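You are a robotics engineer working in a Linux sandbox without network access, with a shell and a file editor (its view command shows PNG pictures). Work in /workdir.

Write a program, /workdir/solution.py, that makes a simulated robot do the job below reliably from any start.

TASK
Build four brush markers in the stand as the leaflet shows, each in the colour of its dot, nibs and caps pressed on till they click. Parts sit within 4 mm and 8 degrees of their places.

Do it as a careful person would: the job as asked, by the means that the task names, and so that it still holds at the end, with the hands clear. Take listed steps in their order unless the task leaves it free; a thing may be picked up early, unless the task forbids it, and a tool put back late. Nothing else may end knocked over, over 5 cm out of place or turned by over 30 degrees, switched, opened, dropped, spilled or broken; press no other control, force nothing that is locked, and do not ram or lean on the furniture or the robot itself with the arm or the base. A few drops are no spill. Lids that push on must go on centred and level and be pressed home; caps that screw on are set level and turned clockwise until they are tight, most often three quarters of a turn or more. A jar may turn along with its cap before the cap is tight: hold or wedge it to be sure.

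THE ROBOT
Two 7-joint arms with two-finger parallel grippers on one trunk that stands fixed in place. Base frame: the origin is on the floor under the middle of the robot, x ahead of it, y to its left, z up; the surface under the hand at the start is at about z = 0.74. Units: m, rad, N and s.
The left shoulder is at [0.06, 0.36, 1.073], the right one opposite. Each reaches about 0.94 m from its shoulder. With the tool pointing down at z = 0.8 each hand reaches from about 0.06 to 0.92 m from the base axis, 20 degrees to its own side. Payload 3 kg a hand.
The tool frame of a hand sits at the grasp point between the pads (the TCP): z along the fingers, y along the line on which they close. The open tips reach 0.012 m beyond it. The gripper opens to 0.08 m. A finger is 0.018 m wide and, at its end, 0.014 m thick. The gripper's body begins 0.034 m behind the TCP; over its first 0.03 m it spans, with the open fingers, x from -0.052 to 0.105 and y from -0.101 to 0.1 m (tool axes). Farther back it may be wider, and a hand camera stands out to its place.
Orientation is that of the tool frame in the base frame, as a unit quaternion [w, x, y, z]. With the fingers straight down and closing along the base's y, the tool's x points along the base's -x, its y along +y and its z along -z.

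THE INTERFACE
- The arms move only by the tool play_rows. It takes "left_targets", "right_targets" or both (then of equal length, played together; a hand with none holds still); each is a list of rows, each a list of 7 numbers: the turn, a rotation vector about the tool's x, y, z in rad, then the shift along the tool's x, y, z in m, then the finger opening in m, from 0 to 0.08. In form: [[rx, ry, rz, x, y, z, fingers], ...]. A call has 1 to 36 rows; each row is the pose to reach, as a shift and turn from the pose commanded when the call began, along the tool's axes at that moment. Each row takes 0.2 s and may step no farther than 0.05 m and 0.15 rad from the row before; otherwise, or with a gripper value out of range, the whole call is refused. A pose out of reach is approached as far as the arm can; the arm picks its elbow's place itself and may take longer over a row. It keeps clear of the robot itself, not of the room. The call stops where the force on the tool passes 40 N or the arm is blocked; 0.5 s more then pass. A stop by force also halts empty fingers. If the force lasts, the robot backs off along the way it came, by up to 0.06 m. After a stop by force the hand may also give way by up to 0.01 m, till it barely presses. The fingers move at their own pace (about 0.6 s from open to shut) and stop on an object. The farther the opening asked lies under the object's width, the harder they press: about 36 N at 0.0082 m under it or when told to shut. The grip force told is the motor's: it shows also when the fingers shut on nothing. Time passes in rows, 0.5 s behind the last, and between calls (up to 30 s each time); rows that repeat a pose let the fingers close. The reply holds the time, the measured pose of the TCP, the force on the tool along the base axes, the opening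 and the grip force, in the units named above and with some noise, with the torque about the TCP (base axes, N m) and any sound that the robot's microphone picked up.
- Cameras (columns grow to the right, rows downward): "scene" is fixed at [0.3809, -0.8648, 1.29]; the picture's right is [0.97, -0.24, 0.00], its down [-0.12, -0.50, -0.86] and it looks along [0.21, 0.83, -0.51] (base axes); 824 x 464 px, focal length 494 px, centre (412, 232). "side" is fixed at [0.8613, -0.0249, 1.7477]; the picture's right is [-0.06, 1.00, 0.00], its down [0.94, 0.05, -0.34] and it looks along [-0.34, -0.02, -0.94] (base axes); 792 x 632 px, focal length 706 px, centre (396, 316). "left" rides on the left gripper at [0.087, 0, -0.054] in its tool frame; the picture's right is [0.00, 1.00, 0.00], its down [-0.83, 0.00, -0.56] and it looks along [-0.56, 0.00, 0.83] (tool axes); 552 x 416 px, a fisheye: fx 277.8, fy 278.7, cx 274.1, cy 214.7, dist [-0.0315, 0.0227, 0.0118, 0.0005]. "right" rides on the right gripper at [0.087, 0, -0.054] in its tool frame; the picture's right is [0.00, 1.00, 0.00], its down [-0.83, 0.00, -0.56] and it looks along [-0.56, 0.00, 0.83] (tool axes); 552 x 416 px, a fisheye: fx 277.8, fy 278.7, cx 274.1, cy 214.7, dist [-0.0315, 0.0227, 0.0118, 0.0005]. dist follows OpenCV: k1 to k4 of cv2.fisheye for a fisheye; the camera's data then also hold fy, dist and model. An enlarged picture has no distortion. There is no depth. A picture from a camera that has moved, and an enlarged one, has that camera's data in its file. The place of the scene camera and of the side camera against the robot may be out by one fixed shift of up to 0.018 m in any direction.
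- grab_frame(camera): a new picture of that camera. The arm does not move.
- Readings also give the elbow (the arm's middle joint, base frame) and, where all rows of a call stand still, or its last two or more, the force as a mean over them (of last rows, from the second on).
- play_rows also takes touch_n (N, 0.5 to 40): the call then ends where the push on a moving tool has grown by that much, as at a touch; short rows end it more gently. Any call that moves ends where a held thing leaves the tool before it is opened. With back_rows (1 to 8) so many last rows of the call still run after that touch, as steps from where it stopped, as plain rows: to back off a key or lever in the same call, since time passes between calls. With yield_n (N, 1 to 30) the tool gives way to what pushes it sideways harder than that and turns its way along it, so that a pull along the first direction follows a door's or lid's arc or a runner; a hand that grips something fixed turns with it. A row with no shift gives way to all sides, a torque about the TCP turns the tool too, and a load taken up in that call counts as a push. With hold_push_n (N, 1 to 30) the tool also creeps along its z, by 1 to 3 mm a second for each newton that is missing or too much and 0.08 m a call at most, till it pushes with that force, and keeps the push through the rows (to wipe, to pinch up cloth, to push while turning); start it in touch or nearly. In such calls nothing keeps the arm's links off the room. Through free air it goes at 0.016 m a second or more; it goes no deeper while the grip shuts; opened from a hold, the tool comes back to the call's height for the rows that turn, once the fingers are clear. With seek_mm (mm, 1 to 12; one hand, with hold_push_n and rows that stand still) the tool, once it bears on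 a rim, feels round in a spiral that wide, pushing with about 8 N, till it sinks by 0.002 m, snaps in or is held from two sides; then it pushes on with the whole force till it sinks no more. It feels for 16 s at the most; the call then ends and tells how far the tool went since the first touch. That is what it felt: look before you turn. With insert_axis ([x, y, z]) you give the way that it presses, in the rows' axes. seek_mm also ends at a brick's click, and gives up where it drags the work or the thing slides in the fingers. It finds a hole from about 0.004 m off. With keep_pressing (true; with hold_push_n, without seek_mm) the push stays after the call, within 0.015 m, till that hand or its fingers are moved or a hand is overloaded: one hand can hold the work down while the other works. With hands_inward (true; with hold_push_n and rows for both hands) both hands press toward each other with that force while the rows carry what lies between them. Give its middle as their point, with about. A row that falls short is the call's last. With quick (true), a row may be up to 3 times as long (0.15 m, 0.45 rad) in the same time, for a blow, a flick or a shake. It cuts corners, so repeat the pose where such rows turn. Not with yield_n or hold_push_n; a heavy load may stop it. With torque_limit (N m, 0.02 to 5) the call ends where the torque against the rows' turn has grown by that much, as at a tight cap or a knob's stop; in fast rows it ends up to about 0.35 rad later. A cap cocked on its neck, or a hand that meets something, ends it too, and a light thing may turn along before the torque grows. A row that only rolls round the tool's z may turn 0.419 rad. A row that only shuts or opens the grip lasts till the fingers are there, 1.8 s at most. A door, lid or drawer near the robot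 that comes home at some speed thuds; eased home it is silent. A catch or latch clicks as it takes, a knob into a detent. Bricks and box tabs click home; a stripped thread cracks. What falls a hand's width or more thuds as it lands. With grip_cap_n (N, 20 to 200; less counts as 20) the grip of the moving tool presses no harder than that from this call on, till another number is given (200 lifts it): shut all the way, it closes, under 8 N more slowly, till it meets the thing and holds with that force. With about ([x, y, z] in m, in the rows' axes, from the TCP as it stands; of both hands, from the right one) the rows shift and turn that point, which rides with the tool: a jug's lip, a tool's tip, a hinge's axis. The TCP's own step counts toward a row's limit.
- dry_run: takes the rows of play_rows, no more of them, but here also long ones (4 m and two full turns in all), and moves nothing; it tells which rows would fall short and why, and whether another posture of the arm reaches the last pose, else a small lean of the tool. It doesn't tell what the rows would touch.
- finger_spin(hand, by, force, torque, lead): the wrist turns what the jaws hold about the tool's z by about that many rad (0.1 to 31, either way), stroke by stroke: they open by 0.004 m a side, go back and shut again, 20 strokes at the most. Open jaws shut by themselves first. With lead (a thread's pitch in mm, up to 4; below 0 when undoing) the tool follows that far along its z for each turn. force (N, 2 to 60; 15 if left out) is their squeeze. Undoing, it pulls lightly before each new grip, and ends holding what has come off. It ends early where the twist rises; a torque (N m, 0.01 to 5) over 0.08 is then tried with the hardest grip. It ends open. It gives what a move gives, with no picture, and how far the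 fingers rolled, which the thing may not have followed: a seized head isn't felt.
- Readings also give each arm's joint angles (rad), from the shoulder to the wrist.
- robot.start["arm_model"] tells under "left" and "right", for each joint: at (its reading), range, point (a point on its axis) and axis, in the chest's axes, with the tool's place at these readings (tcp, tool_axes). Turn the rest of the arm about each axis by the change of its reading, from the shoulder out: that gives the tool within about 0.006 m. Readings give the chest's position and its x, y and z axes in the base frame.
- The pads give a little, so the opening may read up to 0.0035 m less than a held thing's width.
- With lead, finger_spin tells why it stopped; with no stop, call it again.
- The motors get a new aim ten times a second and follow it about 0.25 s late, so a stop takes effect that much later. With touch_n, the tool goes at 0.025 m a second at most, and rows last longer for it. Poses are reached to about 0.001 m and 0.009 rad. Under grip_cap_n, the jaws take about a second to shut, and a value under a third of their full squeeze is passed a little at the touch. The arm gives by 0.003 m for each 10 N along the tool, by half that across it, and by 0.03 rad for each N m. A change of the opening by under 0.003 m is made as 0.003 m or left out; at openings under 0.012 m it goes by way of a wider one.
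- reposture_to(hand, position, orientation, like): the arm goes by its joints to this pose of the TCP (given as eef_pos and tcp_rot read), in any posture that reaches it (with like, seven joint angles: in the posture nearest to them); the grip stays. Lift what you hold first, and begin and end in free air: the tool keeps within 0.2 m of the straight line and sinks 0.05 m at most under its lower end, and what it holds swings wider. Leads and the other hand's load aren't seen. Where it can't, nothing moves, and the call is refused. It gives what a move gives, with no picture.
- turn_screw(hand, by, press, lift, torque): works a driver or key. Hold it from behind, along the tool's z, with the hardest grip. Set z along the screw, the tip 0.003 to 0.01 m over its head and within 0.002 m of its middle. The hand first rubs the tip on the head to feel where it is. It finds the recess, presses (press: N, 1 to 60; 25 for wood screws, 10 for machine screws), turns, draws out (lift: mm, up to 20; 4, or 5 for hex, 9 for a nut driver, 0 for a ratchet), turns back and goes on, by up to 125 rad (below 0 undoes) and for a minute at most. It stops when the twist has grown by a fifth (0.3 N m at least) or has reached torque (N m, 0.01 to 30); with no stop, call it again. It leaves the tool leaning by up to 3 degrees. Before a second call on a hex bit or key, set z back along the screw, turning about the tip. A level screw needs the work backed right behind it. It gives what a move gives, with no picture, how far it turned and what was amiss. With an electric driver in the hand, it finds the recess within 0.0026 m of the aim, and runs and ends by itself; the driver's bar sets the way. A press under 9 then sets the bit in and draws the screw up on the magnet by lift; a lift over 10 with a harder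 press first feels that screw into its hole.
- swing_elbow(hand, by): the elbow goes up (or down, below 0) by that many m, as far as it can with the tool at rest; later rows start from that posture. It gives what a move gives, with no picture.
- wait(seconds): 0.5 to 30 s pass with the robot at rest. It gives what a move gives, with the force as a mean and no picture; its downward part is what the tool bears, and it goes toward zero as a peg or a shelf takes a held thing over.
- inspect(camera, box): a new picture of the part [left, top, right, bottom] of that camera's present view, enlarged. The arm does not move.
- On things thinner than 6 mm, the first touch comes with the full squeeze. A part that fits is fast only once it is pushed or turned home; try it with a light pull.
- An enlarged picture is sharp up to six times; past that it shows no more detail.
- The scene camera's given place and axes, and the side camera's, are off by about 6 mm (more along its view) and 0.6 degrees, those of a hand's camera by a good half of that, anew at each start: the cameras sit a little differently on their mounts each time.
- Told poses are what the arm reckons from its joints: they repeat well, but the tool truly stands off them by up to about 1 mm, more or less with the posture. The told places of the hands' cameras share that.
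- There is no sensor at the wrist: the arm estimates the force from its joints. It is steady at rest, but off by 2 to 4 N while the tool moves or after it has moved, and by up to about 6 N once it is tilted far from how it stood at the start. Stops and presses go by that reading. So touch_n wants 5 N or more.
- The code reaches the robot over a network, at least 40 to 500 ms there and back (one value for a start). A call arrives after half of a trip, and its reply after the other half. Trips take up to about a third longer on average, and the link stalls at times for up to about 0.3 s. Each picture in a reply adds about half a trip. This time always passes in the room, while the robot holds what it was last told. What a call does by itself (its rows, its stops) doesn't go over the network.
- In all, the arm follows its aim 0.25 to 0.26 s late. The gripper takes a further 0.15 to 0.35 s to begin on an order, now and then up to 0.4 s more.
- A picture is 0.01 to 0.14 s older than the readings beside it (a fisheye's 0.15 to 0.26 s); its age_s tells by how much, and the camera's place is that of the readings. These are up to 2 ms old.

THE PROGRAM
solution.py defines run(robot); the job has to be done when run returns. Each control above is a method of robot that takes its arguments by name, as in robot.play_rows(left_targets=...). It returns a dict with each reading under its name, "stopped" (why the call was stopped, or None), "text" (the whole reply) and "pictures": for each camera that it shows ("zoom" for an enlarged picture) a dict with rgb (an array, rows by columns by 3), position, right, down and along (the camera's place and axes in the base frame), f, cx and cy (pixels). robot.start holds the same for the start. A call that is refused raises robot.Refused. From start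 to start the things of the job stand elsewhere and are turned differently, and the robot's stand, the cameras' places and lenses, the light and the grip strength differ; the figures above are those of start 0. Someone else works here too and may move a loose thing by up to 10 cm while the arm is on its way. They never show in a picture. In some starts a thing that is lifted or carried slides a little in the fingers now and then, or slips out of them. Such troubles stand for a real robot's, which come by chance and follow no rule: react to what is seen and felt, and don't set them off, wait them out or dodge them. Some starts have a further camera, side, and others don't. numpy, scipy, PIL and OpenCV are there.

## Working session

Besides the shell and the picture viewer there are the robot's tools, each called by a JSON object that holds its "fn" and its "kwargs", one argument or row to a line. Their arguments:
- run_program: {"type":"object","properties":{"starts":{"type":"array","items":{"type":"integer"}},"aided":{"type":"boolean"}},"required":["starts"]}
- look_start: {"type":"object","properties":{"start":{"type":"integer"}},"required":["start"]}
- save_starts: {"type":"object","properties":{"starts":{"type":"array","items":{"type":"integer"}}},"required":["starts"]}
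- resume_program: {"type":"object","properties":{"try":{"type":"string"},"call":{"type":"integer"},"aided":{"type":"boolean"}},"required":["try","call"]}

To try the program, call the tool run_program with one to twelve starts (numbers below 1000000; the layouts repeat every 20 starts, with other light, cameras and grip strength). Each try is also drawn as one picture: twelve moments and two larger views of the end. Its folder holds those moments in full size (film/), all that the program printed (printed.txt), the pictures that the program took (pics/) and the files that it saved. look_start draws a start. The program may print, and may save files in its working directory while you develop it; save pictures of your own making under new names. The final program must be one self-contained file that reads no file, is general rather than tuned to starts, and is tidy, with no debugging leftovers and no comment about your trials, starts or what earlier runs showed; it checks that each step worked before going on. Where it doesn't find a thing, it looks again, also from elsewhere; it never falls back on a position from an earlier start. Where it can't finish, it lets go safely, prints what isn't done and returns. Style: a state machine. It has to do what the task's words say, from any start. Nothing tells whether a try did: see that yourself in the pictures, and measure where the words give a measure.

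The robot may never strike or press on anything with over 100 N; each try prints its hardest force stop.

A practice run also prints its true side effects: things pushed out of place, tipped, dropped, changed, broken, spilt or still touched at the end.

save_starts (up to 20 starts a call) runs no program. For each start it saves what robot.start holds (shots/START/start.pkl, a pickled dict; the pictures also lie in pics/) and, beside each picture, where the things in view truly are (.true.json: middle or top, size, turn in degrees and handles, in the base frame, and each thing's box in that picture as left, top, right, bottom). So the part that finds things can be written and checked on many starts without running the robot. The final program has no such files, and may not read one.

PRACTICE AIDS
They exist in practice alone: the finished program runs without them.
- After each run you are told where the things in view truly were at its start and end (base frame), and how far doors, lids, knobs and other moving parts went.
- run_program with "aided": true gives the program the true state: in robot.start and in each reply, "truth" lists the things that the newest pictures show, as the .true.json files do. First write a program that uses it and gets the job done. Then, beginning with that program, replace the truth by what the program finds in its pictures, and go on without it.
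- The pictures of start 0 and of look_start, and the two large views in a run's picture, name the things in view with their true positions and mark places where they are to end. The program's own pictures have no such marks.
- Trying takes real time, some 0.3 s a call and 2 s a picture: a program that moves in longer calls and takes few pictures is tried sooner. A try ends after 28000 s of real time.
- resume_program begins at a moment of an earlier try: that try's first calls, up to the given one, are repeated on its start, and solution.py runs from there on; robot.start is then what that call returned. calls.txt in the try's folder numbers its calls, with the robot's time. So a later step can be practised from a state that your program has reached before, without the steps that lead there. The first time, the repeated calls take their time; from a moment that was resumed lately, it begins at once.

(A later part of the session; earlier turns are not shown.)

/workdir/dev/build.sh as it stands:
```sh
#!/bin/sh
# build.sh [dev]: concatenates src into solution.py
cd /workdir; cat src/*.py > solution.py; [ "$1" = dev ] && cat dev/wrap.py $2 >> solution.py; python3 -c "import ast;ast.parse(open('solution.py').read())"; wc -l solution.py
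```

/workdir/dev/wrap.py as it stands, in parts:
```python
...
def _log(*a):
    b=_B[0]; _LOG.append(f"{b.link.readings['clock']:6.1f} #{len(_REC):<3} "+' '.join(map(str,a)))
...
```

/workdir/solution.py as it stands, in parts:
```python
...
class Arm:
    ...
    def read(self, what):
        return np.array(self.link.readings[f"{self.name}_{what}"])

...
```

{"fn": "run_program", "kwargs": {
  "starts": [100,101,102,103,104,105,106,107,108,109]
}}

```text
start 100: the program ran to its end; ended at 814 s after 495 calls; force stops 0; side effects: none; picture: runs/020_start100/film.png
truly, at the start (base frame, m): pink marker barrel middle [0.556, 0.218, 0.77], turned 90.0 degrees; pink ink cartridge middle [0.7, 0.149, 0.8], turned 90.0 degrees; yellow marker barrel middle [0.556, 0.108, 0.77], turned 90.0 degrees; yellow ink cartridge middle [0.7, 0.281, 0.8], turned 90.0 degrees; teal marker barrel middle [0.556, 0.273, 0.77], turned 90.0 degrees; teal ink cartridge middle [0.7, 0.105, 0.8], turned 90.0 degrees; purple marker barrel middle [0.556, 0.163, 0.77], turned 90.0 degrees; purple ink cartridge middle [0.7, 0.237, 0.8], turned 90.0 degrees; pink brush nib middle [0.549, -0.397, 0.76], turned 137.0 degrees; pink marker cap middle [0.515, -0.291, 0.763], turned -47.0 degrees; yellow brush nib middle [0.587, -0.224, 0.761], turned -109.0 degrees; yellow marker cap middle [0.643, -0.406, 0.763], turned 1.0 degrees; teal brush nib middle [0.766, -0.348, 0.761], turned 100.0 degrees; teal marker cap middle [0.767, -0.401, 0.762], turned 34.0 degrees; purple brush nib middle [0.486, -0.457, 0.76], turned -146.0 degrees; purple marker cap middle [0.484, -0.219, 0.763], turned 151.0 degrees
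truly, at the end (base frame, m): pink marker barrel middle [0.648, 0.007, 0.803], turned 101.0 degrees; pink ink cartridge middle [0.648, 0.007, 0.816], turned 95.0 degrees; yellow marker barrel middle [0.648, -0.051, 0.803], turned 102.0 degrees; yellow ink cartridge middle [0.648, -0.051, 0.816], turned 93.0 degrees; teal marker barrel middle [0.648, -0.109, 0.803], turned 105.0 degrees; teal ink cartridge middle [0.649, -0.109, 0.816], turned 107.0 degrees; purple marker barrel middle [0.648, -0.167, 0.803], turned 103.0 degrees; purple ink cartridge middle [0.648, -0.167, 0.816], turned 93.0 degrees; pink brush nib middle [0.648, 0.007, 0.862], turned -135.0 degrees; pink marker cap middle [0.648, 0.007, 0.864], turned -167.0 degrees; yellow brush nib middle [0.648, -0.051, 0.862], turned 16.0 degrees; yellow marker cap middle [0.648, -0.051, 0.864], turned 145.0 degrees; teal brush nib middle [0.648, -0.109, 0.862], turned 164.0 degrees; teal marker cap middle [0.648, -0.109, 0.864], turned -165.0 degrees; purple brush nib middle [0.648, -0.167, 0.862], turned -165.0 degrees; purple marker cap middle [0.648, -0.167, 0.864], turned 152.0 degrees
The pink marker is built.
The yellow marker is built.
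The teal marker is built.
The purple marker is built.

start 101: the program ran to its end; ended at 1187 s after 563 calls; force stops 0; side effects: none; picture: runs/020_start101/film.png
truly, at the start (base frame, m): pink marker barrel middle [0.556, 0.218, 0.77], turned 90.0 degrees; pink ink cartridge middle [0.7, 0.149, 0.8], turned 90.0 degrees; yellow marker barrel middle [0.556, 0.108, 0.77], turned 90.0 degrees; yellow ink cartridge middle [0.7, 0.281, 0.8], turned 90.0 degrees; teal marker barrel middle [0.556, 0.273, 0.77], turned 90.0 degrees; teal ink cartridge middle [0.7, 0.105, 0.8], turned 90.0 degrees; purple marker barrel middle [0.556, 0.163, 0.77], turned 90.0 degrees; purple ink cartridge middle [0.7, 0.237, 0.8], turned 90.0 degrees; pink brush nib middle [0.754, -0.192, 0.76], turned 48.0 degrees; pink marker cap middle [0.763, -0.115, 0.762], turned 73.0 degrees; yellow brush nib middle [0.717, -0.288, 0.76], turned -3.0 degrees; yellow marker cap middle [0.485, -0.337, 0.763], turned 76.0 degrees; teal brush nib middle [0.631, -0.317, 0.761], turned -160.0 degrees; teal marker cap middle [0.636, -0.236, 0.763], turned -176.0 degrees; purple brush nib middle [0.635, -0.358, 0.76], turned -54.0 degrees; purple marker cap middle [0.53, -0.139, 0.763], turned 124.0 degrees
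truly, at the end (base frame, m): pink marker barrel middle [0.649, 0.007, 0.803], turned 105.0 degrees; pink ink cartridge middle [0.649, 0.007, 0.816], turned 91.0 degrees; yellow marker barrel middle [0.648, -0.051, 0.803], turned 107.0 degrees; yellow ink cartridge middle [0.648, -0.051, 0.816], turned 89.0 degrees; teal marker barrel middle [0.649, -0.11, 0.803], turned 105.0 degrees; teal ink cartridge middle [0.649, -0.11, 0.816], turned 105.0 degrees; purple marker barrel middle [0.648, -0.167, 0.803], turned 105.0 degrees; purple ink cartridge middle [0.648, -0.167, 0.816], turned 96.0 degrees; pink brush nib middle [0.649, 0.007, 0.862], turned 165.0 degrees; pink marker cap middle [0.649, 0.007, 0.864], turned 135.0 degrees; yellow brush nib middle [0.648, -0.051, 0.862], turned 164.0 degrees; yellow marker cap middle [0.648, -0.051, 0.864], turned -154.0 degrees; teal brush nib middle [0.649, -0.11, 0.862], turned 145.0 degrees; teal marker cap middle [0.649, -0.11, 0.864], turned -166.0 degrees; purple brush nib middle [0.648, -0.167, 0.862], turned -165.0 degrees; purple marker cap middle [0.648, -0.167, 0.864], turned 75.0 degrees
The pink marker is built.
The yellow marker is built.
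The teal marker is built.
The purple marker is built.

start 102: the program ran to its end; ended at 973 s after 698 calls; force stops 0; side effects: none; picture: runs/020_start102/film.png
truly, at the start (base frame, m): pink marker barrel middle [0.406, 0.319, 0.77], turned 90.0 degrees; pink ink cartridge middle [0.55, 0.249, 0.8], turned 90.0 degrees; yellow marker barrel middle [0.406, 0.209, 0.77], turned 90.0 degrees; yellow ink cartridge middle [0.55, 0.381, 0.8], turned 90.0 degrees; teal marker barrel middle [0.406, 0.374, 0.77], turned 90.0 degrees; teal ink cartridge middle [0.55, 0.205, 0.8], turned 90.0 degrees; purple marker barrel middle [0.406, 0.264, 0.77], turned 90.0 degrees; purple ink cartridge middle [0.55, 0.337, 0.8], turned 90.0 degrees; pink brush nib middle [0.309, -0.225, 0.76], turned 105.0 degrees; pink marker cap middle [0.554, -0.019, 0.763], turned 98.0 degrees; yellow brush nib middle [0.587, -0.237, 0.76], turned 23.0 degrees; yellow marker cap middle [0.314, -0.108, 0.763], turned 29.0 degrees; teal brush nib middle [0.373, -0.322, 0.761], turned 124.0 degrees; teal marker cap middle [0.563, -0.148, 0.763], turned 179.0 degrees; purple brush nib middle [0.646, -0.323, 0.749], turned 157.0 degrees; purple marker cap middle [0.338, -0.306, 0.763], turned -11.0 degrees
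truly, at the end (base frame, m): pink marker barrel middle [0.498, 0.107, 0.803], turned 105.0 degrees; pink ink cartridge middle [0.498, 0.107, 0.816], turned 91.0 degrees; yellow marker barrel middle [0.498, 0.049, 0.803], turned 105.0 degrees; yellow ink cartridge middle [0.498, 0.049, 0.816], turned 91.0 degrees; teal marker barrel middle [0.498, -0.009, 0.803], turned 105.0 degrees; teal ink cartridge middle [0.499, -0.009, 0.816], turned 104.0 degrees; purple marker barrel middle [0.498, -0.067, 0.803], turned 102.0 degrees; purple ink cartridge middle [0.498, -0.067, 0.816], turned 93.0 degrees; pink brush nib middle [0.309, -0.225, 0.76], turned 105.0 degrees; pink marker cap middle [0.554, -0.019, 0.763], turned 98.0 degrees; yellow brush nib middle [0.498, 0.049, 0.862], turned -164.0 degrees; yellow marker cap middle [0.498, 0.049, 0.864], turned -156.0 degrees; teal brush nib middle [0.498, -0.009, 0.862], turned -163.0 degrees; teal marker cap middle [0.498, -0.009, 0.864], turned -68.0 degrees; purple brush nib middle [0.498, -0.067, 0.862], turned 136.0 degrees; purple marker cap middle [0.498, -0.067, 0.864], turned 168.0 degrees
Not done: the pink marker lacks its nib, cap.
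The yellow marker is built.
The teal marker is built.
The purple marker is built.
Trouble: the pink nib: the right arm was stopped (out of reach).

start 103: the program ran to its end; ended at 876 s after 520 calls; force stops 0; side effects: none; picture: runs/020_start103/film.png
truly, at the start (base frame, m): pink marker barrel middle [0.506, 0.269, 0.77], turned 90.0 degrees; pink ink cartridge middle [0.65, 0.199, 0.8], turned 90.0 degrees; yellow marker barrel middle [0.506, 0.159, 0.77], turned 90.0 degrees; yellow ink cartridge middle [0.65, 0.331, 0.8], turned 90.0 degrees; teal marker barrel middle [0.506, 0.324, 0.77], turned 90.0 degrees; teal ink cartridge middle [0.65, 0.155, 0.8], turned 90.0 degrees; purple marker barrel middle [0.506, 0.214, 0.77], turned 90.0 degrees; purple ink cartridge middle [0.65, 0.287, 0.8], turned 90.0 degrees; pink brush nib middle [0.472, -0.336, 0.761], turned -114.0 degrees; pink marker cap middle [0.479, -0.274, 0.762], turned -63.0 degrees; yellow brush nib middle [0.471, -0.386, 0.761], turned -21.0 degrees; yellow marker cap middle [0.68, -0.114, 0.762], turned -5.0 degrees; teal brush nib middle [0.413, -0.166, 0.761], turned 85.0 degrees; teal marker cap middle [0.482, -0.069, 0.762], turned 20.0 degrees; purple brush nib middle [0.481, -0.112, 0.761], turned -67.0 degrees; purple marker cap middle [0.494, -0.024, 0.762], turned 33.0 degrees
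truly, at the end (base frame, m): pink marker barrel middle [0.598, 0.057, 0.803], turned 102.0 degrees; pink ink cartridge middle [0.598, 0.057, 0.816], turned 99.0 degrees; yellow marker barrel middle [0.598, -0.001, 0.803], turned 95.0 degrees; yellow ink cartridge middle [0.598, 0.0, 0.816], turned 96.0 degrees; teal marker barrel middle [0.598, -0.058, 0.803], turned 104.0 degrees; teal ink cartridge middle [0.598, -0.059, 0.816], turned 104.0 degrees; purple marker barrel middle [0.598, -0.116, 0.803], turned 107.0 degrees; purple ink cartridge middle [0.597, -0.116, 0.816], turned 86.0 degrees; pink brush nib middle [0.598, 0.057, 0.862], turned -163.0 degrees; pink marker cap middle [0.598, 0.057, 0.864], turned -166.0 degrees; yellow brush nib middle [0.598, -0.001, 0.862], turned -164.0 degrees; yellow marker cap middle [0.598, -0.001, 0.864], turned -163.0 degrees; teal brush nib middle [0.598, -0.058, 0.862], turned 164.0 degrees; teal marker cap middle [0.598, -0.058, 0.864], turned 166.0 degrees; purple brush nib middle [0.598, -0.116, 0.862], turned 180.0 degrees; purple marker cap middle [0.598, -0.116, 0.864], turned 165.0 degrees
The pink marker is built.
The yellow marker is built.
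The teal marker is built.
The purple marker is built.

start 104: the program ran to its end; ended at 952 s after 571 calls; force stops 0; side effects: none; picture: runs/020_start104/film.png
truly, at the start (base frame, m): pink marker barrel middle [0.406, 0.218, 0.77], turned 90.0 degrees; pink ink cartridge middle [0.55, 0.149, 0.8], turned 90.0 degrees; yellow marker barrel middle [0.406, 0.108, 0.77], turned 90.0 degrees; yellow ink cartridge middle [0.55, 0.281, 0.8], turned 90.0 degrees; teal marker barrel middle [0.406, 0.273, 0.77], turned 90.0 degrees; teal ink cartridge middle [0.55, 0.105, 0.8], turned 90.0 degrees; purple marker barrel middle [0.406, 0.163, 0.77], turned 90.0 degrees; purple ink cartridge middle [0.55, 0.237, 0.8], turned 90.0 degrees; pink brush nib middle [0.369, -0.007, 0.76], turned 164.0 degrees; pink marker cap middle [0.475, -0.581, 0.751], turned 91.0 degrees; yellow brush nib middle [0.617, -0.424, 0.761], turned -70.0 degrees; yellow marker cap middle [0.333, -0.286, 0.763], turned -8.0 degrees; teal brush nib middle [0.475, -0.248, 0.761], turned 59.0 degrees; teal marker cap middle [0.596, -0.242, 0.763], turned -159.0 degrees; purple brush nib middle [0.391, -0.367, 0.761], turned 65.0 degrees; purple marker cap middle [0.575, -0.398, 0.763], turned 125.0 degrees
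truly, at the end (base frame, m): pink marker barrel middle [0.499, 0.006, 0.803], turned 104.0 degrees; pink ink cartridge middle [0.499, 0.006, 0.816], turned 93.0 degrees; yellow marker barrel middle [0.498, -0.052, 0.803], turned 105.0 degrees; yellow ink cartridge middle [0.498, -0.052, 0.816], turned 90.0 degrees; teal marker barrel middle [0.498, -0.11, 0.803], turned 104.0 degrees; teal ink cartridge middle [0.498, -0.109, 0.816], turned 104.0 degrees; purple marker barrel middle [0.497, -0.168, 0.803], turned 106.0 degrees; purple ink cartridge middle [0.497, -0.168, 0.816], turned 97.0 degrees; pink brush nib middle [0.499, 0.006, 0.862], turned -105.0 degrees; pink marker cap middle [0.499, 0.006, 0.864], turned -14.0 degrees; yellow brush nib middle [0.498, -0.052, 0.862], turned 166.0 degrees; yellow marker cap middle [0.498, -0.052, 0.864], turned 177.0 degrees; teal brush nib middle [0.498, -0.11, 0.862], turned -156.0 degrees; teal marker cap middle [0.498, -0.11, 0.864], turned 136.0 degrees; purple brush nib middle [0.497, -0.168, 0.862], turned 108.0 degrees; purple marker cap middle [0.497, -0.168, 0.864], turned -178.0 degrees
The pink marker is built.
The yellow marker is built.
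The teal marker is built.
The purple marker is built.

start 105: the program ran to its end; ended at 948 s after 545 calls; force stops 0; side effects: none; picture: runs/020_start105/film.png
truly, at the start (base frame, m): pink marker barrel middle [0.556, 0.418, 0.77], turned 90.0 degrees; pink ink cartridge middle [0.7, 0.349, 0.8], turned 90.0 degrees; yellow marker barrel middle [0.556, 0.308, 0.77], turned 90.0 degrees; yellow ink cartridge middle [0.7, 0.481, 0.8], turned 90.0 degrees; teal marker barrel middle [0.556, 0.473, 0.77], turned 90.0 degrees; teal ink cartridge middle [0.7, 0.305, 0.8], turned 90.0 degrees; purple marker barrel middle [0.556, 0.363, 0.77], turned 90.0 degrees; purple ink cartridge middle [0.7, 0.437, 0.8], turned 90.0 degrees; pink brush nib middle [0.725, -0.05, 0.76], turned -68.0 degrees; pink marker cap middle [0.704, 0.021, 0.763], turned -70.0 degrees; yellow brush nib middle [0.72, -0.175, 0.76], turned -52.0 degrees; yellow marker cap middle [0.57, 0.043, 0.763], turned 41.0 degrees; teal brush nib middle [0.512, -0.225, 0.761], turned 54.0 degrees; teal marker cap middle [0.565, 0.15, 0.763], turned -77.0 degrees; purple brush nib middle [0.619, -0.12, 0.761], turned 56.0 degrees; purple marker cap middle [0.455, -0.075, 0.763], turned 140.0 degrees
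truly, at the end (base frame, m): pink marker barrel middle [0.648, 0.207, 0.803], turned 104.0 degrees; pink ink cartridge middle [0.648, 0.207, 0.816], turned 94.0 degrees; yellow marker barrel middle [0.648, 0.149, 0.803], turned 87.0 degrees; yellow ink cartridge middle [0.648, 0.149, 0.816], turned 87.0 degrees; teal marker barrel middle [0.648, 0.091, 0.803], turned 105.0 degrees; teal ink cartridge middle [0.648, 0.091, 0.816], turned 101.0 degrees; purple marker barrel middle [0.648, 0.033, 0.803], turned 102.0 degrees; purple ink cartridge middle [0.648, 0.033, 0.816], turned 103.0 degrees; pink brush nib middle [0.648, 0.207, 0.862], turned 12.0 degrees; pink marker cap middle [0.648, 0.207, 0.864], turned -172.0 degrees; yellow brush nib middle [0.648, 0.149, 0.862], turned -135.0 degrees; yellow marker cap middle [0.648, 0.149, 0.864], turned -165.0 degrees; teal brush nib middle [0.648, 0.091, 0.862], turned 147.0 degrees; teal marker cap middle [0.648, 0.091, 0.864], turned -162.0 degrees; purple brush nib middle [0.648, 0.033, 0.862], turned 166.0 degrees; purple marker cap middle [0.648, 0.033, 0.864], turned 155.0 degrees
The pink marker is built.
The yellow marker is built.
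The teal marker is built.
The purple marker is built.

start 106: the program ran to its end; ended at 934 s after 540 calls; force stops 0; side effects: none; picture: runs/020_start106/film.png
truly, at the start (base frame, m): pink marker barrel middle [0.506, 0.418, 0.77], turned 90.0 degrees; pink ink cartridge middle [0.65, 0.349, 0.8], turned 90.0 degrees; yellow marker barrel middle [0.506, 0.308, 0.77], turned 90.0 degrees; yellow ink cartridge middle [0.65, 0.481, 0.8], turned 90.0 degrees; teal marker barrel middle [0.506, 0.473, 0.77], turned 90.0 degrees; teal ink cartridge middle [0.65, 0.305, 0.8], turned 90.0 degrees; purple marker barrel middle [0.506, 0.363, 0.77], turned 90.0 degrees; purple ink cartridge middle [0.65, 0.437, 0.8], turned 90.0 degrees; pink brush nib middle [0.511, 0.178, 0.76], turned 145.0 degrees; pink marker cap middle [0.723, -0.149, 0.762], turned 88.0 degrees; yellow brush nib middle [0.458, 0.055, 0.76], turned -115.0 degrees; yellow marker cap middle [0.523, 0.084, 0.763], turned 38.0 degrees; teal brush nib middle [0.735, -0.186, 0.752], turned 56.0 degrees; teal marker cap middle [0.478, -0.189, 0.763], turned 32.0 degrees; purple brush nib middle [0.497, -0.126, 0.761], turned 83.0 degrees; purple marker cap middle [0.484, -0.039, 0.763], turned -150.0 degrees
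truly, at the end (base frame, m): pink marker barrel middle [0.598, 0.208, 0.803], turned 105.0 degrees; pink ink cartridge middle [0.598, 0.208, 0.816], turned 86.0 degrees; yellow marker barrel middle [0.597, 0.149, 0.803], turned 106.0 degrees; yellow ink cartridge middle [0.598, 0.15, 0.816], turned 86.0 degrees; teal marker barrel middle [0.598, 0.092, 0.803], turned 106.0 degrees; teal ink cartridge middle [0.599, 0.092, 0.816], turned 105.0 degrees; purple marker barrel middle [0.598, 0.033, 0.803], turned 105.0 degrees; purple ink cartridge middle [0.599, 0.033, 0.816], turned 89.0 degrees; pink brush nib middle [0.598, 0.208, 0.862], turned -120.0 degrees; pink marker cap middle [0.598, 0.208, 0.864], turned -166.0 degrees; yellow brush nib middle [0.597, 0.149, 0.862], turned -166.0 degrees; yellow marker cap middle [0.597, 0.149, 0.864], turned -128.0 degrees; teal brush nib middle [0.598, 0.092, 0.862], turned -148.0 degrees; teal marker cap middle [0.598, 0.092, 0.864], turned -158.0 degrees; purple brush nib middle [0.598, 0.033, 0.862], turned 178.0 degrees; purple marker cap middle [0.598, 0.033, 0.864], turned -164.0 degrees
The pink marker is built.
The yellow marker is built.
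The teal marker is built.
The purple marker is built.

start 107: the program ran to its end; ended at 974 s after 515 calls; force stops 0; side effects: none; picture: runs/020_start107/film.png
truly, at the start (base frame, m): pink marker barrel middle [0.456, 0.319, 0.77], turned 90.0 degrees; pink ink cartridge middle [0.6, 0.249, 0.8], turned 90.0 degrees; yellow marker barrel middle [0.456, 0.209, 0.77], turned 90.0 degrees; yellow ink cartridge middle [0.6, 0.381, 0.8], turned 90.0 degrees; teal marker barrel middle [0.456, 0.374, 0.77], turned 90.0 degrees; teal ink cartridge middle [0.6, 0.205, 0.8], turned 90.0 degrees; purple marker barrel middle [0.456, 0.264, 0.77], turned 90.0 degrees; purple ink cartridge middle [0.6, 0.337, 0.8], turned 90.0 degrees; pink brush nib middle [0.438, -0.218, 0.761], turned -134.0 degrees; pink marker cap middle [0.426, -0.352, 0.762], turned 53.0 degrees; yellow brush nib middle [0.58, -0.197, 0.766], turned 12.0 degrees; yellow marker cap middle [0.611, -0.13, 0.762], turned 0.0 degrees; teal brush nib middle [0.431, 0.154, 0.761], turned 32.0 degrees; teal marker cap middle [0.438, -0.135, 0.762], turned 52.0 degrees; purple brush nib middle [0.626, -0.176, 0.761], turned 54.0 degrees; purple marker cap middle [0.375, -0.119, 0.762], turned 69.0 degrees
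truly, at the end (base frame, m): pink marker barrel middle [0.549, 0.108, 0.803], turned 103.0 degrees; pink ink cartridge middle [0.548, 0.108, 0.816], turned 97.0 degrees; yellow marker barrel middle [0.548, 0.049, 0.803], turned 102.0 degrees; yellow ink cartridge middle [0.548, 0.049, 0.816], turned 93.0 degrees; teal marker barrel middle [0.548, -0.009, 0.803], turned 103.0 degrees; teal ink cartridge middle [0.549, -0.008, 0.816], turned 103.0 degrees; purple marker barrel middle [0.548, -0.067, 0.803], turned 105.0 degrees; purple ink cartridge middle [0.548, -0.067, 0.816], turned 88.0 degrees; pink brush nib middle [0.549, 0.108, 0.862], turned -163.0 degrees; pink marker cap middle [0.549, 0.108, 0.864], turned 167.0 degrees; yellow brush nib middle [0.548, 0.049, 0.862], turned -163.0 degrees; yellow marker cap middle [0.548, 0.049, 0.864], turned -162.0 degrees; teal brush nib middle [0.548, -0.009, 0.862], turned 150.0 degrees; teal marker cap middle [0.548, -0.009, 0.864], turned 162.0 degrees; purple brush nib middle [0.548, -0.067, 0.862], turned -166.0 degrees; purple marker cap middle [0.548, -0.067, 0.864], turned 164.0 degrees
The pink marker is built.
The yellow marker is built.
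The teal marker is built.
The purple marker is built.

start 108: the program ran to its end; ended at 909 s after 513 calls; force stops 0; side effects: none; picture: runs/020_start108/film.png
truly, at the start (base frame, m): pink marker barrel middle [0.556, 0.318, 0.77], turned 90.0 degrees; pink ink cartridge middle [0.7, 0.249, 0.8], turned 90.0 degrees; yellow marker barrel middle [0.556, 0.208, 0.77], turned 90.0 degrees; yellow ink cartridge middle [0.7, 0.381, 0.8], turned 90.0 degrees; teal marker barrel middle [0.556, 0.373, 0.77], turned 90.0 degrees; teal ink cartridge middle [0.7, 0.205, 0.8], turned 90.0 degrees; purple marker barrel middle [0.556, 0.263, 0.77], turned 90.0 degrees; purple ink cartridge middle [0.7, 0.337, 0.8], turned 90.0 degrees; pink brush nib middle [0.572, 0.086, 0.761], turned -45.0 degrees; pink marker cap middle [0.486, -0.226, 0.762], turned 33.0 degrees; yellow brush nib middle [0.744, -0.148, 0.761], turned 25.0 degrees; yellow marker cap middle [0.508, -0.118, 0.762], turned 34.0 degrees; teal brush nib middle [0.736, -0.192, 0.761], turned -61.0 degrees; teal marker cap middle [0.631, -0.135, 0.762], turned 36.0 degrees; purple brush nib middle [0.579, -0.125, 0.761], turned -65.0 degrees; purple marker cap middle [0.481, -0.338, 0.762], turned 22.0 degrees
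truly, at the end (base frame, m): pink marker barrel middle [0.648, 0.107, 0.803], turned 102.0 degrees; pink ink cartridge middle [0.647, 0.107, 0.816], turned 96.0 degrees; yellow marker barrel middle [0.648, 0.049, 0.803], turned 102.0 degrees; yellow ink cartridge middle [0.648, 0.049, 0.816], turned 100.0 degrees; teal marker barrel middle [0.648, -0.009, 0.803], turned 103.0 degrees; teal ink cartridge middle [0.648, -0.009, 0.816], turned 103.0 degrees; purple marker barrel middle [0.648, -0.067, 0.803], turned 102.0 degrees; purple ink cartridge middle [0.649, -0.067, 0.816], turned 90.0 degrees; pink brush nib middle [0.648, 0.107, 0.862], turned -170.0 degrees; pink marker cap middle [0.648, 0.107, 0.864], turned 164.0 degrees; yellow brush nib middle [0.648, 0.049, 0.862], turned -172.0 degrees; yellow marker cap middle [0.648, 0.049, 0.864], turned 167.0 degrees; teal brush nib middle [0.648, -0.009, 0.862], turned 168.0 degrees; teal marker cap middle [0.648, -0.009, 0.864], turned -90.0 degrees; purple brush nib middle [0.648, -0.067, 0.862], turned 168.0 degrees; purple marker cap middle [0.648, -0.067, 0.864], turned 167.0 degrees
The pink marker is built.
The yellow marker is built.
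The teal marker is built.
The purple marker is built.

start 109: the program ran to its end; ended at 872 s after 518 calls; force stops 0; side effects: none; picture: runs/020_start109/film.png
truly, at the start (base frame, m): pink marker barrel middle [0.506, 0.219, 0.77], turned 90.0 degrees; pink ink cartridge middle [0.65, 0.149, 0.8], turned 90.0 degrees; yellow marker barrel middle [0.506, 0.109, 0.77], turned 90.0 degrees; yellow ink cartridge middle [0.65, 0.281, 0.8], turned 90.0 degrees; teal marker barrel middle [0.506, 0.274, 0.77], turned 90.0 degrees; teal ink cartridge middle [0.65, 0.105, 0.8], turned 90.0 degrees; purple marker barrel middle [0.506, 0.164, 0.77], turned 90.0 degrees; purple ink cartridge middle [0.65, 0.237, 0.8], turned 90.0 degrees; pink brush nib middle [0.489, -0.468, 0.76], turned -64.0 degrees; pink marker cap middle [0.495, -0.406, 0.763], turned -26.0 degrees; yellow brush nib middle [0.447, -0.317, 0.761], turned 139.0 degrees; yellow marker cap middle [0.527, -0.162, 0.763], turned -47.0 degrees; teal brush nib middle [0.453, 0.034, 0.761], turned 3.0 degrees; teal marker cap middle [0.725, -0.323, 0.761], turned 30.0 degrees; purple brush nib middle [0.567, -0.433, 0.76], turned -35.0 degrees; purple marker cap middle [0.662, -0.171, 0.763], turned 124.0 degrees
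truly, at the end (base frame, m): pink marker barrel middle [0.598, 0.008, 0.803], turned 103.0 degrees; pink ink cartridge middle [0.598, 0.008, 0.816], turned 91.0 degrees; yellow marker barrel middle [0.598, -0.051, 0.803], turned 102.0 degrees; yellow ink cartridge middle [0.598, -0.051, 0.816], turned 92.0 degrees; teal marker barrel middle [0.598, -0.108, 0.803], turned 105.0 degrees; teal ink cartridge middle [0.598, -0.108, 0.816], turned 105.0 degrees; purple marker barrel middle [0.599, -0.166, 0.803], turned 102.0 degrees; purple ink cartridge middle [0.599, -0.166, 0.816], turned 97.0 degrees; pink brush nib middle [0.598, 0.008, 0.862], turned -45.0 degrees; pink marker cap middle [0.598, 0.008, 0.864], turned -132.0 degrees; yellow brush nib middle [0.598, -0.051, 0.862], turned -176.0 degrees; yellow marker cap middle [0.598, -0.051, 0.864], turned 91.0 degrees; teal brush nib middle [0.598, -0.108, 0.862], turned 172.0 degrees; teal marker cap middle [0.598, -0.108, 0.864], turned -165.0 degrees; purple brush nib middle [0.599, -0.166, 0.862], turned 165.0 degrees; purple marker cap middle [0.599, -0.166, 0.864], turned 140.0 degrees
The pink marker is built.
The yellow marker is built.
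The teal marker is built.
The purple marker is built.
```

```bash
cd /workdir; ls runs/020_start102; wc runs/020_start102/calls.txt; sed -n 1,3p runs/020_start102/calls.txt | cut -c1-300; grep -n -i "reach" runs/020_start102/calls.txt | head -5 | cut -c1-500; cat dev/wrap.py | cut -c1-220 | head -90
```

```text
calls.txt
film
film.png
pics
printed.txt
solution.py
  560  2240 12333 runs/020_start102/calls.txt
1 2.2 s reposture_to
2 4.3 s reposture_to
3 4.4 s inspect


# ---- dev wrapper
import pickle as _pk, time as _tm, traceback as _tb
_LOG=[]; _REC=[]; _B=[None]; _ST=['']
def _log(*a):
    b=_B[0]; _LOG.append(f"{b.link.readings['clock']:6.1f} #{len(_REC):<3} "+' '.join(map(str,a)))
def _mm(v): return np.round(np.asarray(v)*1e3,1).tolist()
def _true(part):
    for c,a,r in _REC[::-1][:3]:
        for t in (r.get('truth') or []) if isinstance(r,dict) else []:
            if part.colour in t['name'] and part.shape.name in t['name']: return t
class _Rec:
    def __init__(s,robot): s.r=robot; s.start=robot.start; s.Refused=robot.Refused
    def __getattr__(s,n):
        def f(**k):
            try: r=getattr(s.r,n)(**k)
            except s.Refused as e: _REC.append((n,k,str(e))); _log('    refused',n); raise
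            d={x:v for x,v in r.items() if x!='pictures'}
            if n=='inspect': d['pictures']={c:{**p,'rgb':cv2.imencode('.png',p['rgb'])[1]} for c,p in r['pictures'].items()}
            _REC.append((n,k,d))
            if r.get('stopped') or r.get('heard'):
                b=_B[0]; _log('   ',n,'stopped:',str(r.get('stopped'))[:90],'heard:',r.get('heard'),'F',r.get(b.arm.name+'_contact_force') if b.arm else '')
            return r
        return f
def _trace(cls,name,fmt):
    f=getattr(cls,name)
    def g(self,*a,**k):
        r=f(self,*a,**k); _log('   ',fmt(self,a,r)); return r
    setattr(cls,name,g)
def _state(name):
    f=getattr(Builder,name)
    def g(self,*a):
        _log(name.upper(),(f'{self.part.colour} {self.part.shape.name}' if self.jobs and name in('next_part','recover') else ''),a[0] if name in('recover','give_up') else '')
        _ST[0]=name
        if name=='recover' and not isinstance(a[0],Setback): _log('Traceback '+''.join(_tb.format_tb(a[0].__traceback__)[-3:]))
        return f(self,*a)
    setattr(Builder,name,g)
for _n in 'find_stand calibrate survey next_part locate search choose approach reach_down square shove grasp lay_down carry align refind_stand insert press release check recover give_up set_down finish review'.split():
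    if hasattr(Builder,_n): _state(_n)
_S=[0]; _fb=fit_body; _fs=fit_stand; _bf=best_fit; _BF=[]
def fit_body(*a,**k): r=_fb(*a,**k); _S[0]=round(float(r[0]),2); return r
def fit_stand(*a): r=_fs(*a); _S[0]=round(float(r[1]),2); return r
def best_fit(*a):
    r=_bf(*a)
    if r[1] is not None and r[0]>.4: _BF.append(f'{a[2][:2]}.{r[1].shape.name[:3]}{r[0]*100:.0f}')
    return r
def _vs(part,b):
    t=_true(part); return '' if not t or b is None else f"vs truth {_mm(b.middle-t['centre'])} {degrees_between(b.axis,Z)-t['tilt']:.0f}deg"
def _upd(s,a,r):
    b=_B[0]; o=' '.join(_BF); _BF.clear(); return f"{b.arm.name[0]} saw {o} "+(_vs(b.part,r.get(b.part)) if b.jobs else '')
def _tilt(h): return f'tilt {np.degrees(np.arctan2(-h.axis[0],-h.axis[2])):.1f} st {-h.foot@h.axis*1e3:.1f} bite {bite_on(h)*1e3:.1f} y {h.middle[1]*1e3:.1f}'
_trace(Scene,'update',_upd)
_trace(Builder,'feel_stand',lambda s,a,r:f'felt {r} seen {s.scene.stand.p[2]:.4f}')
_trace(Builder,'view_stand',lambda s,a,r:f"stand {_S[0]} {r and _mm(r[1].p)}")
_trace(Builder,'measure_held',lambda s,a,r:f"held {_S[0]} {_tilt(s.held)} {_vs(s.part,r)}")
_trace(Builder,'measure_seat',lambda s,a,r:f"seat {_S[0]} {r and _mm(r.foot-s.scene.seat(s.part).foot)} held-seat {r and _mm(a[1][0].foot-r.foot-s.part.shape.stroke*Z)}")
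_trace(Builder,'grasp',lambda s,a,r:f"{s.arm.name} got {_tilt(s.held)} open {s.arm.read('opening')} q {s.arm.read('joint angles').round(1).tolist()}")
_trace(Builder,'sink',lambda s,a,r:f"sink short {r*1e3:.1f} F {s.arm.read('contact_force').tolist()}")
_trace(Scene,'on_seat',lambda s,a,r:f"on_seat {r} {_S[0]} {_mm(s.loose[a[0]].middle-s.seat(a[0]).middle)}")
_trace(Arm,'leg',lambda s,a,r:f"route {s.name[0]} up {r[0]:.2f} down {r[2]:.2f} dq {abs(r[1][-1]-r[1][0]).max():.1f}" if r else 'NOROUTE')
_trace(Scene,'confirm',lambda s,a,r:f"confirm {r} {_BF and _BF.pop()} {_vs(a[1],s.loose.get(a[1]))}")
_hi=hindrance
def hindrance(*a): r=_hi(*a); r and _log('HINDRANCE',r.colour,r.shape.name); return r
_ph=Arm.photograph
def _photo(self,*a):
    v=_ph(self,*a); b=_B[0]; s=b.scene; F=lambda f:f and (f.p,f.R); B=lambda x:x and (x.shape.name,x.foot,x.axis); P=lambda p:(p.shape.name,p.colour)
    _REC[-1][2]['ctx']=dict(arm=self.name,corr=F(self.correction),mount=F(self.mount),opening=float(self.read('opening')),stand=F(s.stand),leaflet=F(s.leaflet),dots=s.dots,
        loose={P(p):B(x) for p,x in s.loose.items()},mounted=[P(p) for p in s.mounted],spare=list(s.spare_slots),held=B(b.held),part=P(b.part) if b.jobs else None,state=_ST[0])
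    return v
Arm.photograph=_photo
def run(robot):
    b=_B[0]=Builder(_Rec(robot)); t=_tm.time()
    try: b.run()
    except BaseException: _log(_tb.format_exc())
    _log(f'END real {_tm.time()-t:.0f} cpu {_tm.process_time():.0f}')
    open('log.txt','w').write('\n'.join(_LOG)+'\n'); _pk.dump((robot.start,_REC),open('rec.pkl','wb'))
```

View /workdir/runs/020_start102/film.png

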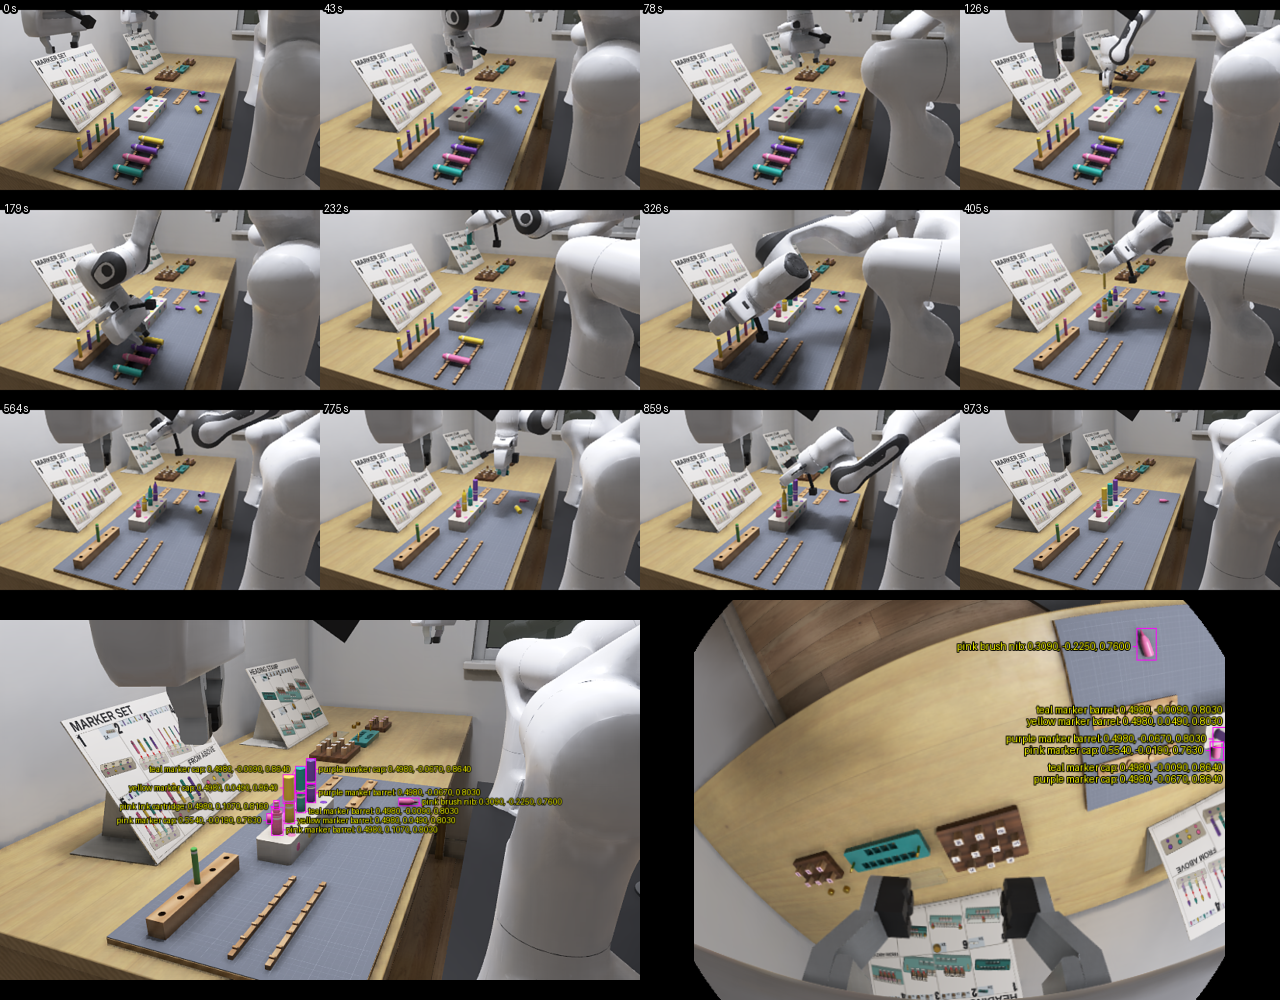

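```bash
cd /workdir && python3 - <<'E'
s=open('dev/wrap.py').read()
s=s.replace("            if r.get('stopped') or r.get('heard'):","            if 'out of reach' in r.get('text',''): _log('    OUTOFREACH')\n            if r.get('stopped') or r.get('heard'):")
open('dev/wrap.py','w').write(s)
E
sh dev/build.sh dev
```

```text
2082 solution.py
```

{"fn": "run_program", "kwargs": {
  "starts": [102,82,42],
  "aided": true
}}

```text
start 102: the program ran to its end; ended at 937 s after 685 calls; force stops 1, the hardest at 40 N; side effects: none; picture: runs/021_start102/film.png
truly, at the start (base frame, m): pink marker barrel middle [0.406, 0.319, 0.77], turned 90.0 degrees; pink ink cartridge middle [0.55, 0.249, 0.8], turned 90.0 degrees; yellow marker barrel middle [0.406, 0.209, 0.77], turned 90.0 degrees; yellow ink cartridge middle [0.55, 0.381, 0.8], turned 90.0 degrees; teal marker barrel middle [0.406, 0.374, 0.77], turned 90.0 degrees; teal ink cartridge middle [0.55, 0.205, 0.8], turned 90.0 degrees; purple marker barrel middle [0.406, 0.264, 0.77], turned 90.0 degrees; purple ink cartridge middle [0.55, 0.337, 0.8], turned 90.0 degrees; pink brush nib middle [0.309, -0.225, 0.76], turned 105.0 degrees; pink marker cap middle [0.554, -0.019, 0.763], turned 98.0 degrees; yellow brush nib middle [0.587, -0.237, 0.76], turned 23.0 degrees; yellow marker cap middle [0.314, -0.108, 0.763], turned 29.0 degrees; teal brush nib middle [0.373, -0.322, 0.761], turned 124.0 degrees; teal marker cap middle [0.563, -0.148, 0.763], turned 179.0 degrees; purple brush nib middle [0.646, -0.323, 0.749], turned 157.0 degrees; purple marker cap middle [0.338, -0.306, 0.763], turned -11.0 degrees
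truly, at the end (base frame, m): pink marker barrel middle [0.498, 0.107, 0.803], turned 101.0 degrees; pink ink cartridge middle [0.498, 0.107, 0.816], turned 95.0 degrees; yellow marker barrel middle [0.498, 0.05, 0.803], turned 100.0 degrees; yellow ink cartridge middle [0.498, 0.05, 0.816], turned 91.0 degrees; teal marker barrel middle [0.497, -0.009, 0.803], turned 105.0 degrees; teal ink cartridge middle [0.498, -0.009, 0.816], turned 106.0 degrees; purple marker barrel middle [0.497, -0.067, 0.803], turned 102.0 degrees; purple ink cartridge middle [0.498, -0.067, 0.816], turned 104.0 degrees; pink brush nib middle [0.309, -0.225, 0.761], turned 105.0 degrees; pink marker cap middle [0.554, -0.019, 0.763], turned 98.0 degrees; yellow brush nib middle [0.498, 0.05, 0.862], turned -165.0 degrees; yellow marker cap middle [0.498, 0.05, 0.864], turned -158.0 degrees; teal brush nib middle [0.497, -0.009, 0.862], turned -144.0 degrees; teal marker cap middle [0.497, -0.009, 0.864], turned 137.0 degrees; purple brush nib middle [0.497, -0.067, 0.862], turned 113.0 degrees; purple marker cap middle [0.497, -0.067, 0.864], turned 168.0 degrees
Not done: the pink marker lacks its nib, cap.
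The yellow marker is built.
The teal marker is built.
The purple marker is built.
Trouble: the pink nib: the right arm was stopped (out of reach).

start 82: the program ran to its end; ended at 980 s after 618 calls; force stops 0; side effects: none; picture: runs/021_start82/film.png
truly, at the start (base frame, m): pink marker barrel middle [0.406, 0.319, 0.77], turned 90.0 degrees; pink ink cartridge middle [0.55, 0.249, 0.8], turned 90.0 degrees; yellow marker barrel middle [0.406, 0.209, 0.77], turned 90.0 degrees; yellow ink cartridge middle [0.55, 0.381, 0.8], turned 90.0 degrees; teal marker barrel middle [0.406, 0.374, 0.77], turned 90.0 degrees; teal ink cartridge middle [0.55, 0.205, 0.8], turned 90.0 degrees; purple marker barrel middle [0.406, 0.264, 0.77], turned 90.0 degrees; purple ink cartridge middle [0.55, 0.337, 0.8], turned 90.0 degrees; pink brush nib middle [0.309, -0.225, 0.76], turned 105.0 degrees; pink marker cap middle [0.554, -0.019, 0.763], turned 98.0 degrees; yellow brush nib middle [0.587, -0.237, 0.76], turned 23.0 degrees; yellow marker cap middle [0.314, -0.108, 0.763], turned 29.0 degrees; teal brush nib middle [0.373, -0.322, 0.761], turned 124.0 degrees; teal marker cap middle [0.563, -0.148, 0.763], turned 179.0 degrees; purple brush nib middle [0.646, -0.323, 0.749], turned 157.0 degrees; purple marker cap middle [0.338, -0.306, 0.763], turned -11.0 degrees
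truly, at the end (base frame, m): pink marker barrel middle [0.498, 0.107, 0.803], turned 120.0 degrees; pink ink cartridge middle [0.498, 0.108, 0.816], turned 90.0 degrees; yellow marker barrel middle [0.498, 0.049, 0.803], turned 111.0 degrees; yellow ink cartridge middle [0.498, 0.049, 0.816], turned 73.0 degrees; teal marker barrel middle [0.498, -0.009, 0.803], turned 103.0 degrees; teal ink cartridge middle [0.497, -0.009, 0.816], turned 103.0 degrees; purple marker barrel middle [0.498, -0.067, 0.803], turned 101.0 degrees; purple ink cartridge middle [0.498, -0.067, 0.816], turned 102.0 degrees; pink brush nib middle [0.498, 0.107, 0.862], turned -166.0 degrees; pink marker cap middle [0.498, 0.107, 0.864], turned 140.0 degrees; yellow brush nib middle [0.498, 0.049, 0.862], turned -65.0 degrees; yellow marker cap middle [0.498, 0.049, 0.864], turned -163.0 degrees; teal brush nib middle [0.498, -0.009, 0.862], turned 127.0 degrees; teal marker cap middle [0.498, -0.009, 0.864], turned 107.0 degrees; purple brush nib middle [0.498, -0.067, 0.862], turned 15.0 degrees; purple marker cap middle [0.498, -0.067, 0.864], turned 161.0 degrees
The pink marker is built.
The yellow marker is built.
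The teal marker is built.
The purple marker is built.

start 42: the program ran to its end; ended at 1080 s after 648 calls; force stops 0; side effects: none; picture: runs/021_start42/film.png
truly, at the start (base frame, m): pink marker barrel middle [0.406, 0.319, 0.77], turned 90.0 degrees; pink ink cartridge middle [0.55, 0.249, 0.8], turned 90.0 degrees; yellow marker barrel middle [0.406, 0.209, 0.77], turned 90.0 degrees; yellow ink cartridge middle [0.55, 0.381, 0.8], turned 90.0 degrees; teal marker barrel middle [0.406, 0.374, 0.77], turned 90.0 degrees; teal ink cartridge middle [0.55, 0.205, 0.8], turned 90.0 degrees; purple marker barrel middle [0.406, 0.264, 0.77], turned 90.0 degrees; purple ink cartridge middle [0.55, 0.337, 0.8], turned 90.0 degrees; pink brush nib middle [0.309, -0.225, 0.76], turned 105.0 degrees; pink marker cap middle [0.554, -0.019, 0.763], turned 98.0 degrees; yellow brush nib middle [0.587, -0.237, 0.76], turned 23.0 degrees; yellow marker cap middle [0.314, -0.108, 0.763], turned 29.0 degrees; teal brush nib middle [0.373, -0.322, 0.761], turned 124.0 degrees; teal marker cap middle [0.563, -0.148, 0.763], turned 179.0 degrees; purple brush nib middle [0.646, -0.323, 0.749], turned 157.0 degrees; purple marker cap middle [0.338, -0.306, 0.763], turned -11.0 degrees
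truly, at the end (base frame, m): pink marker barrel middle [0.498, 0.108, 0.803], turned 102.0 degrees; pink ink cartridge middle [0.498, 0.108, 0.816], turned 111.0 degrees; yellow marker barrel middle [0.497, 0.05, 0.803], turned 102.0 degrees; yellow ink cartridge middle [0.497, 0.049, 0.816], turned 78.0 degrees; teal marker barrel middle [0.498, -0.008, 0.803], turned 106.0 degrees; teal ink cartridge middle [0.499, -0.008, 0.816], turned 106.0 degrees; purple marker barrel middle [0.497, -0.067, 0.803], turned 106.0 degrees; purple ink cartridge middle [0.498, -0.067, 0.816], turned 86.0 degrees; pink brush nib middle [0.498, 0.108, 0.862], turned -165.0 degrees; pink marker cap middle [0.498, 0.108, 0.864], turned 157.0 degrees; yellow brush nib middle [0.497, 0.05, 0.862], turned -165.0 degrees; yellow marker cap middle [0.497, 0.05, 0.864], turned -163.0 degrees; teal brush nib middle [0.498, -0.008, 0.862], turned -139.0 degrees; teal marker cap middle [0.498, -0.008, 0.864], turned 135.0 degrees; purple brush nib middle [0.498, -0.067, 0.862], turned 105.0 degrees; purple marker cap middle [0.498, -0.067, 0.864], turned 163.0 degrees
The pink marker is built.
The yellow marker is built.
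The teal marker is built.
The purple marker is built.
```

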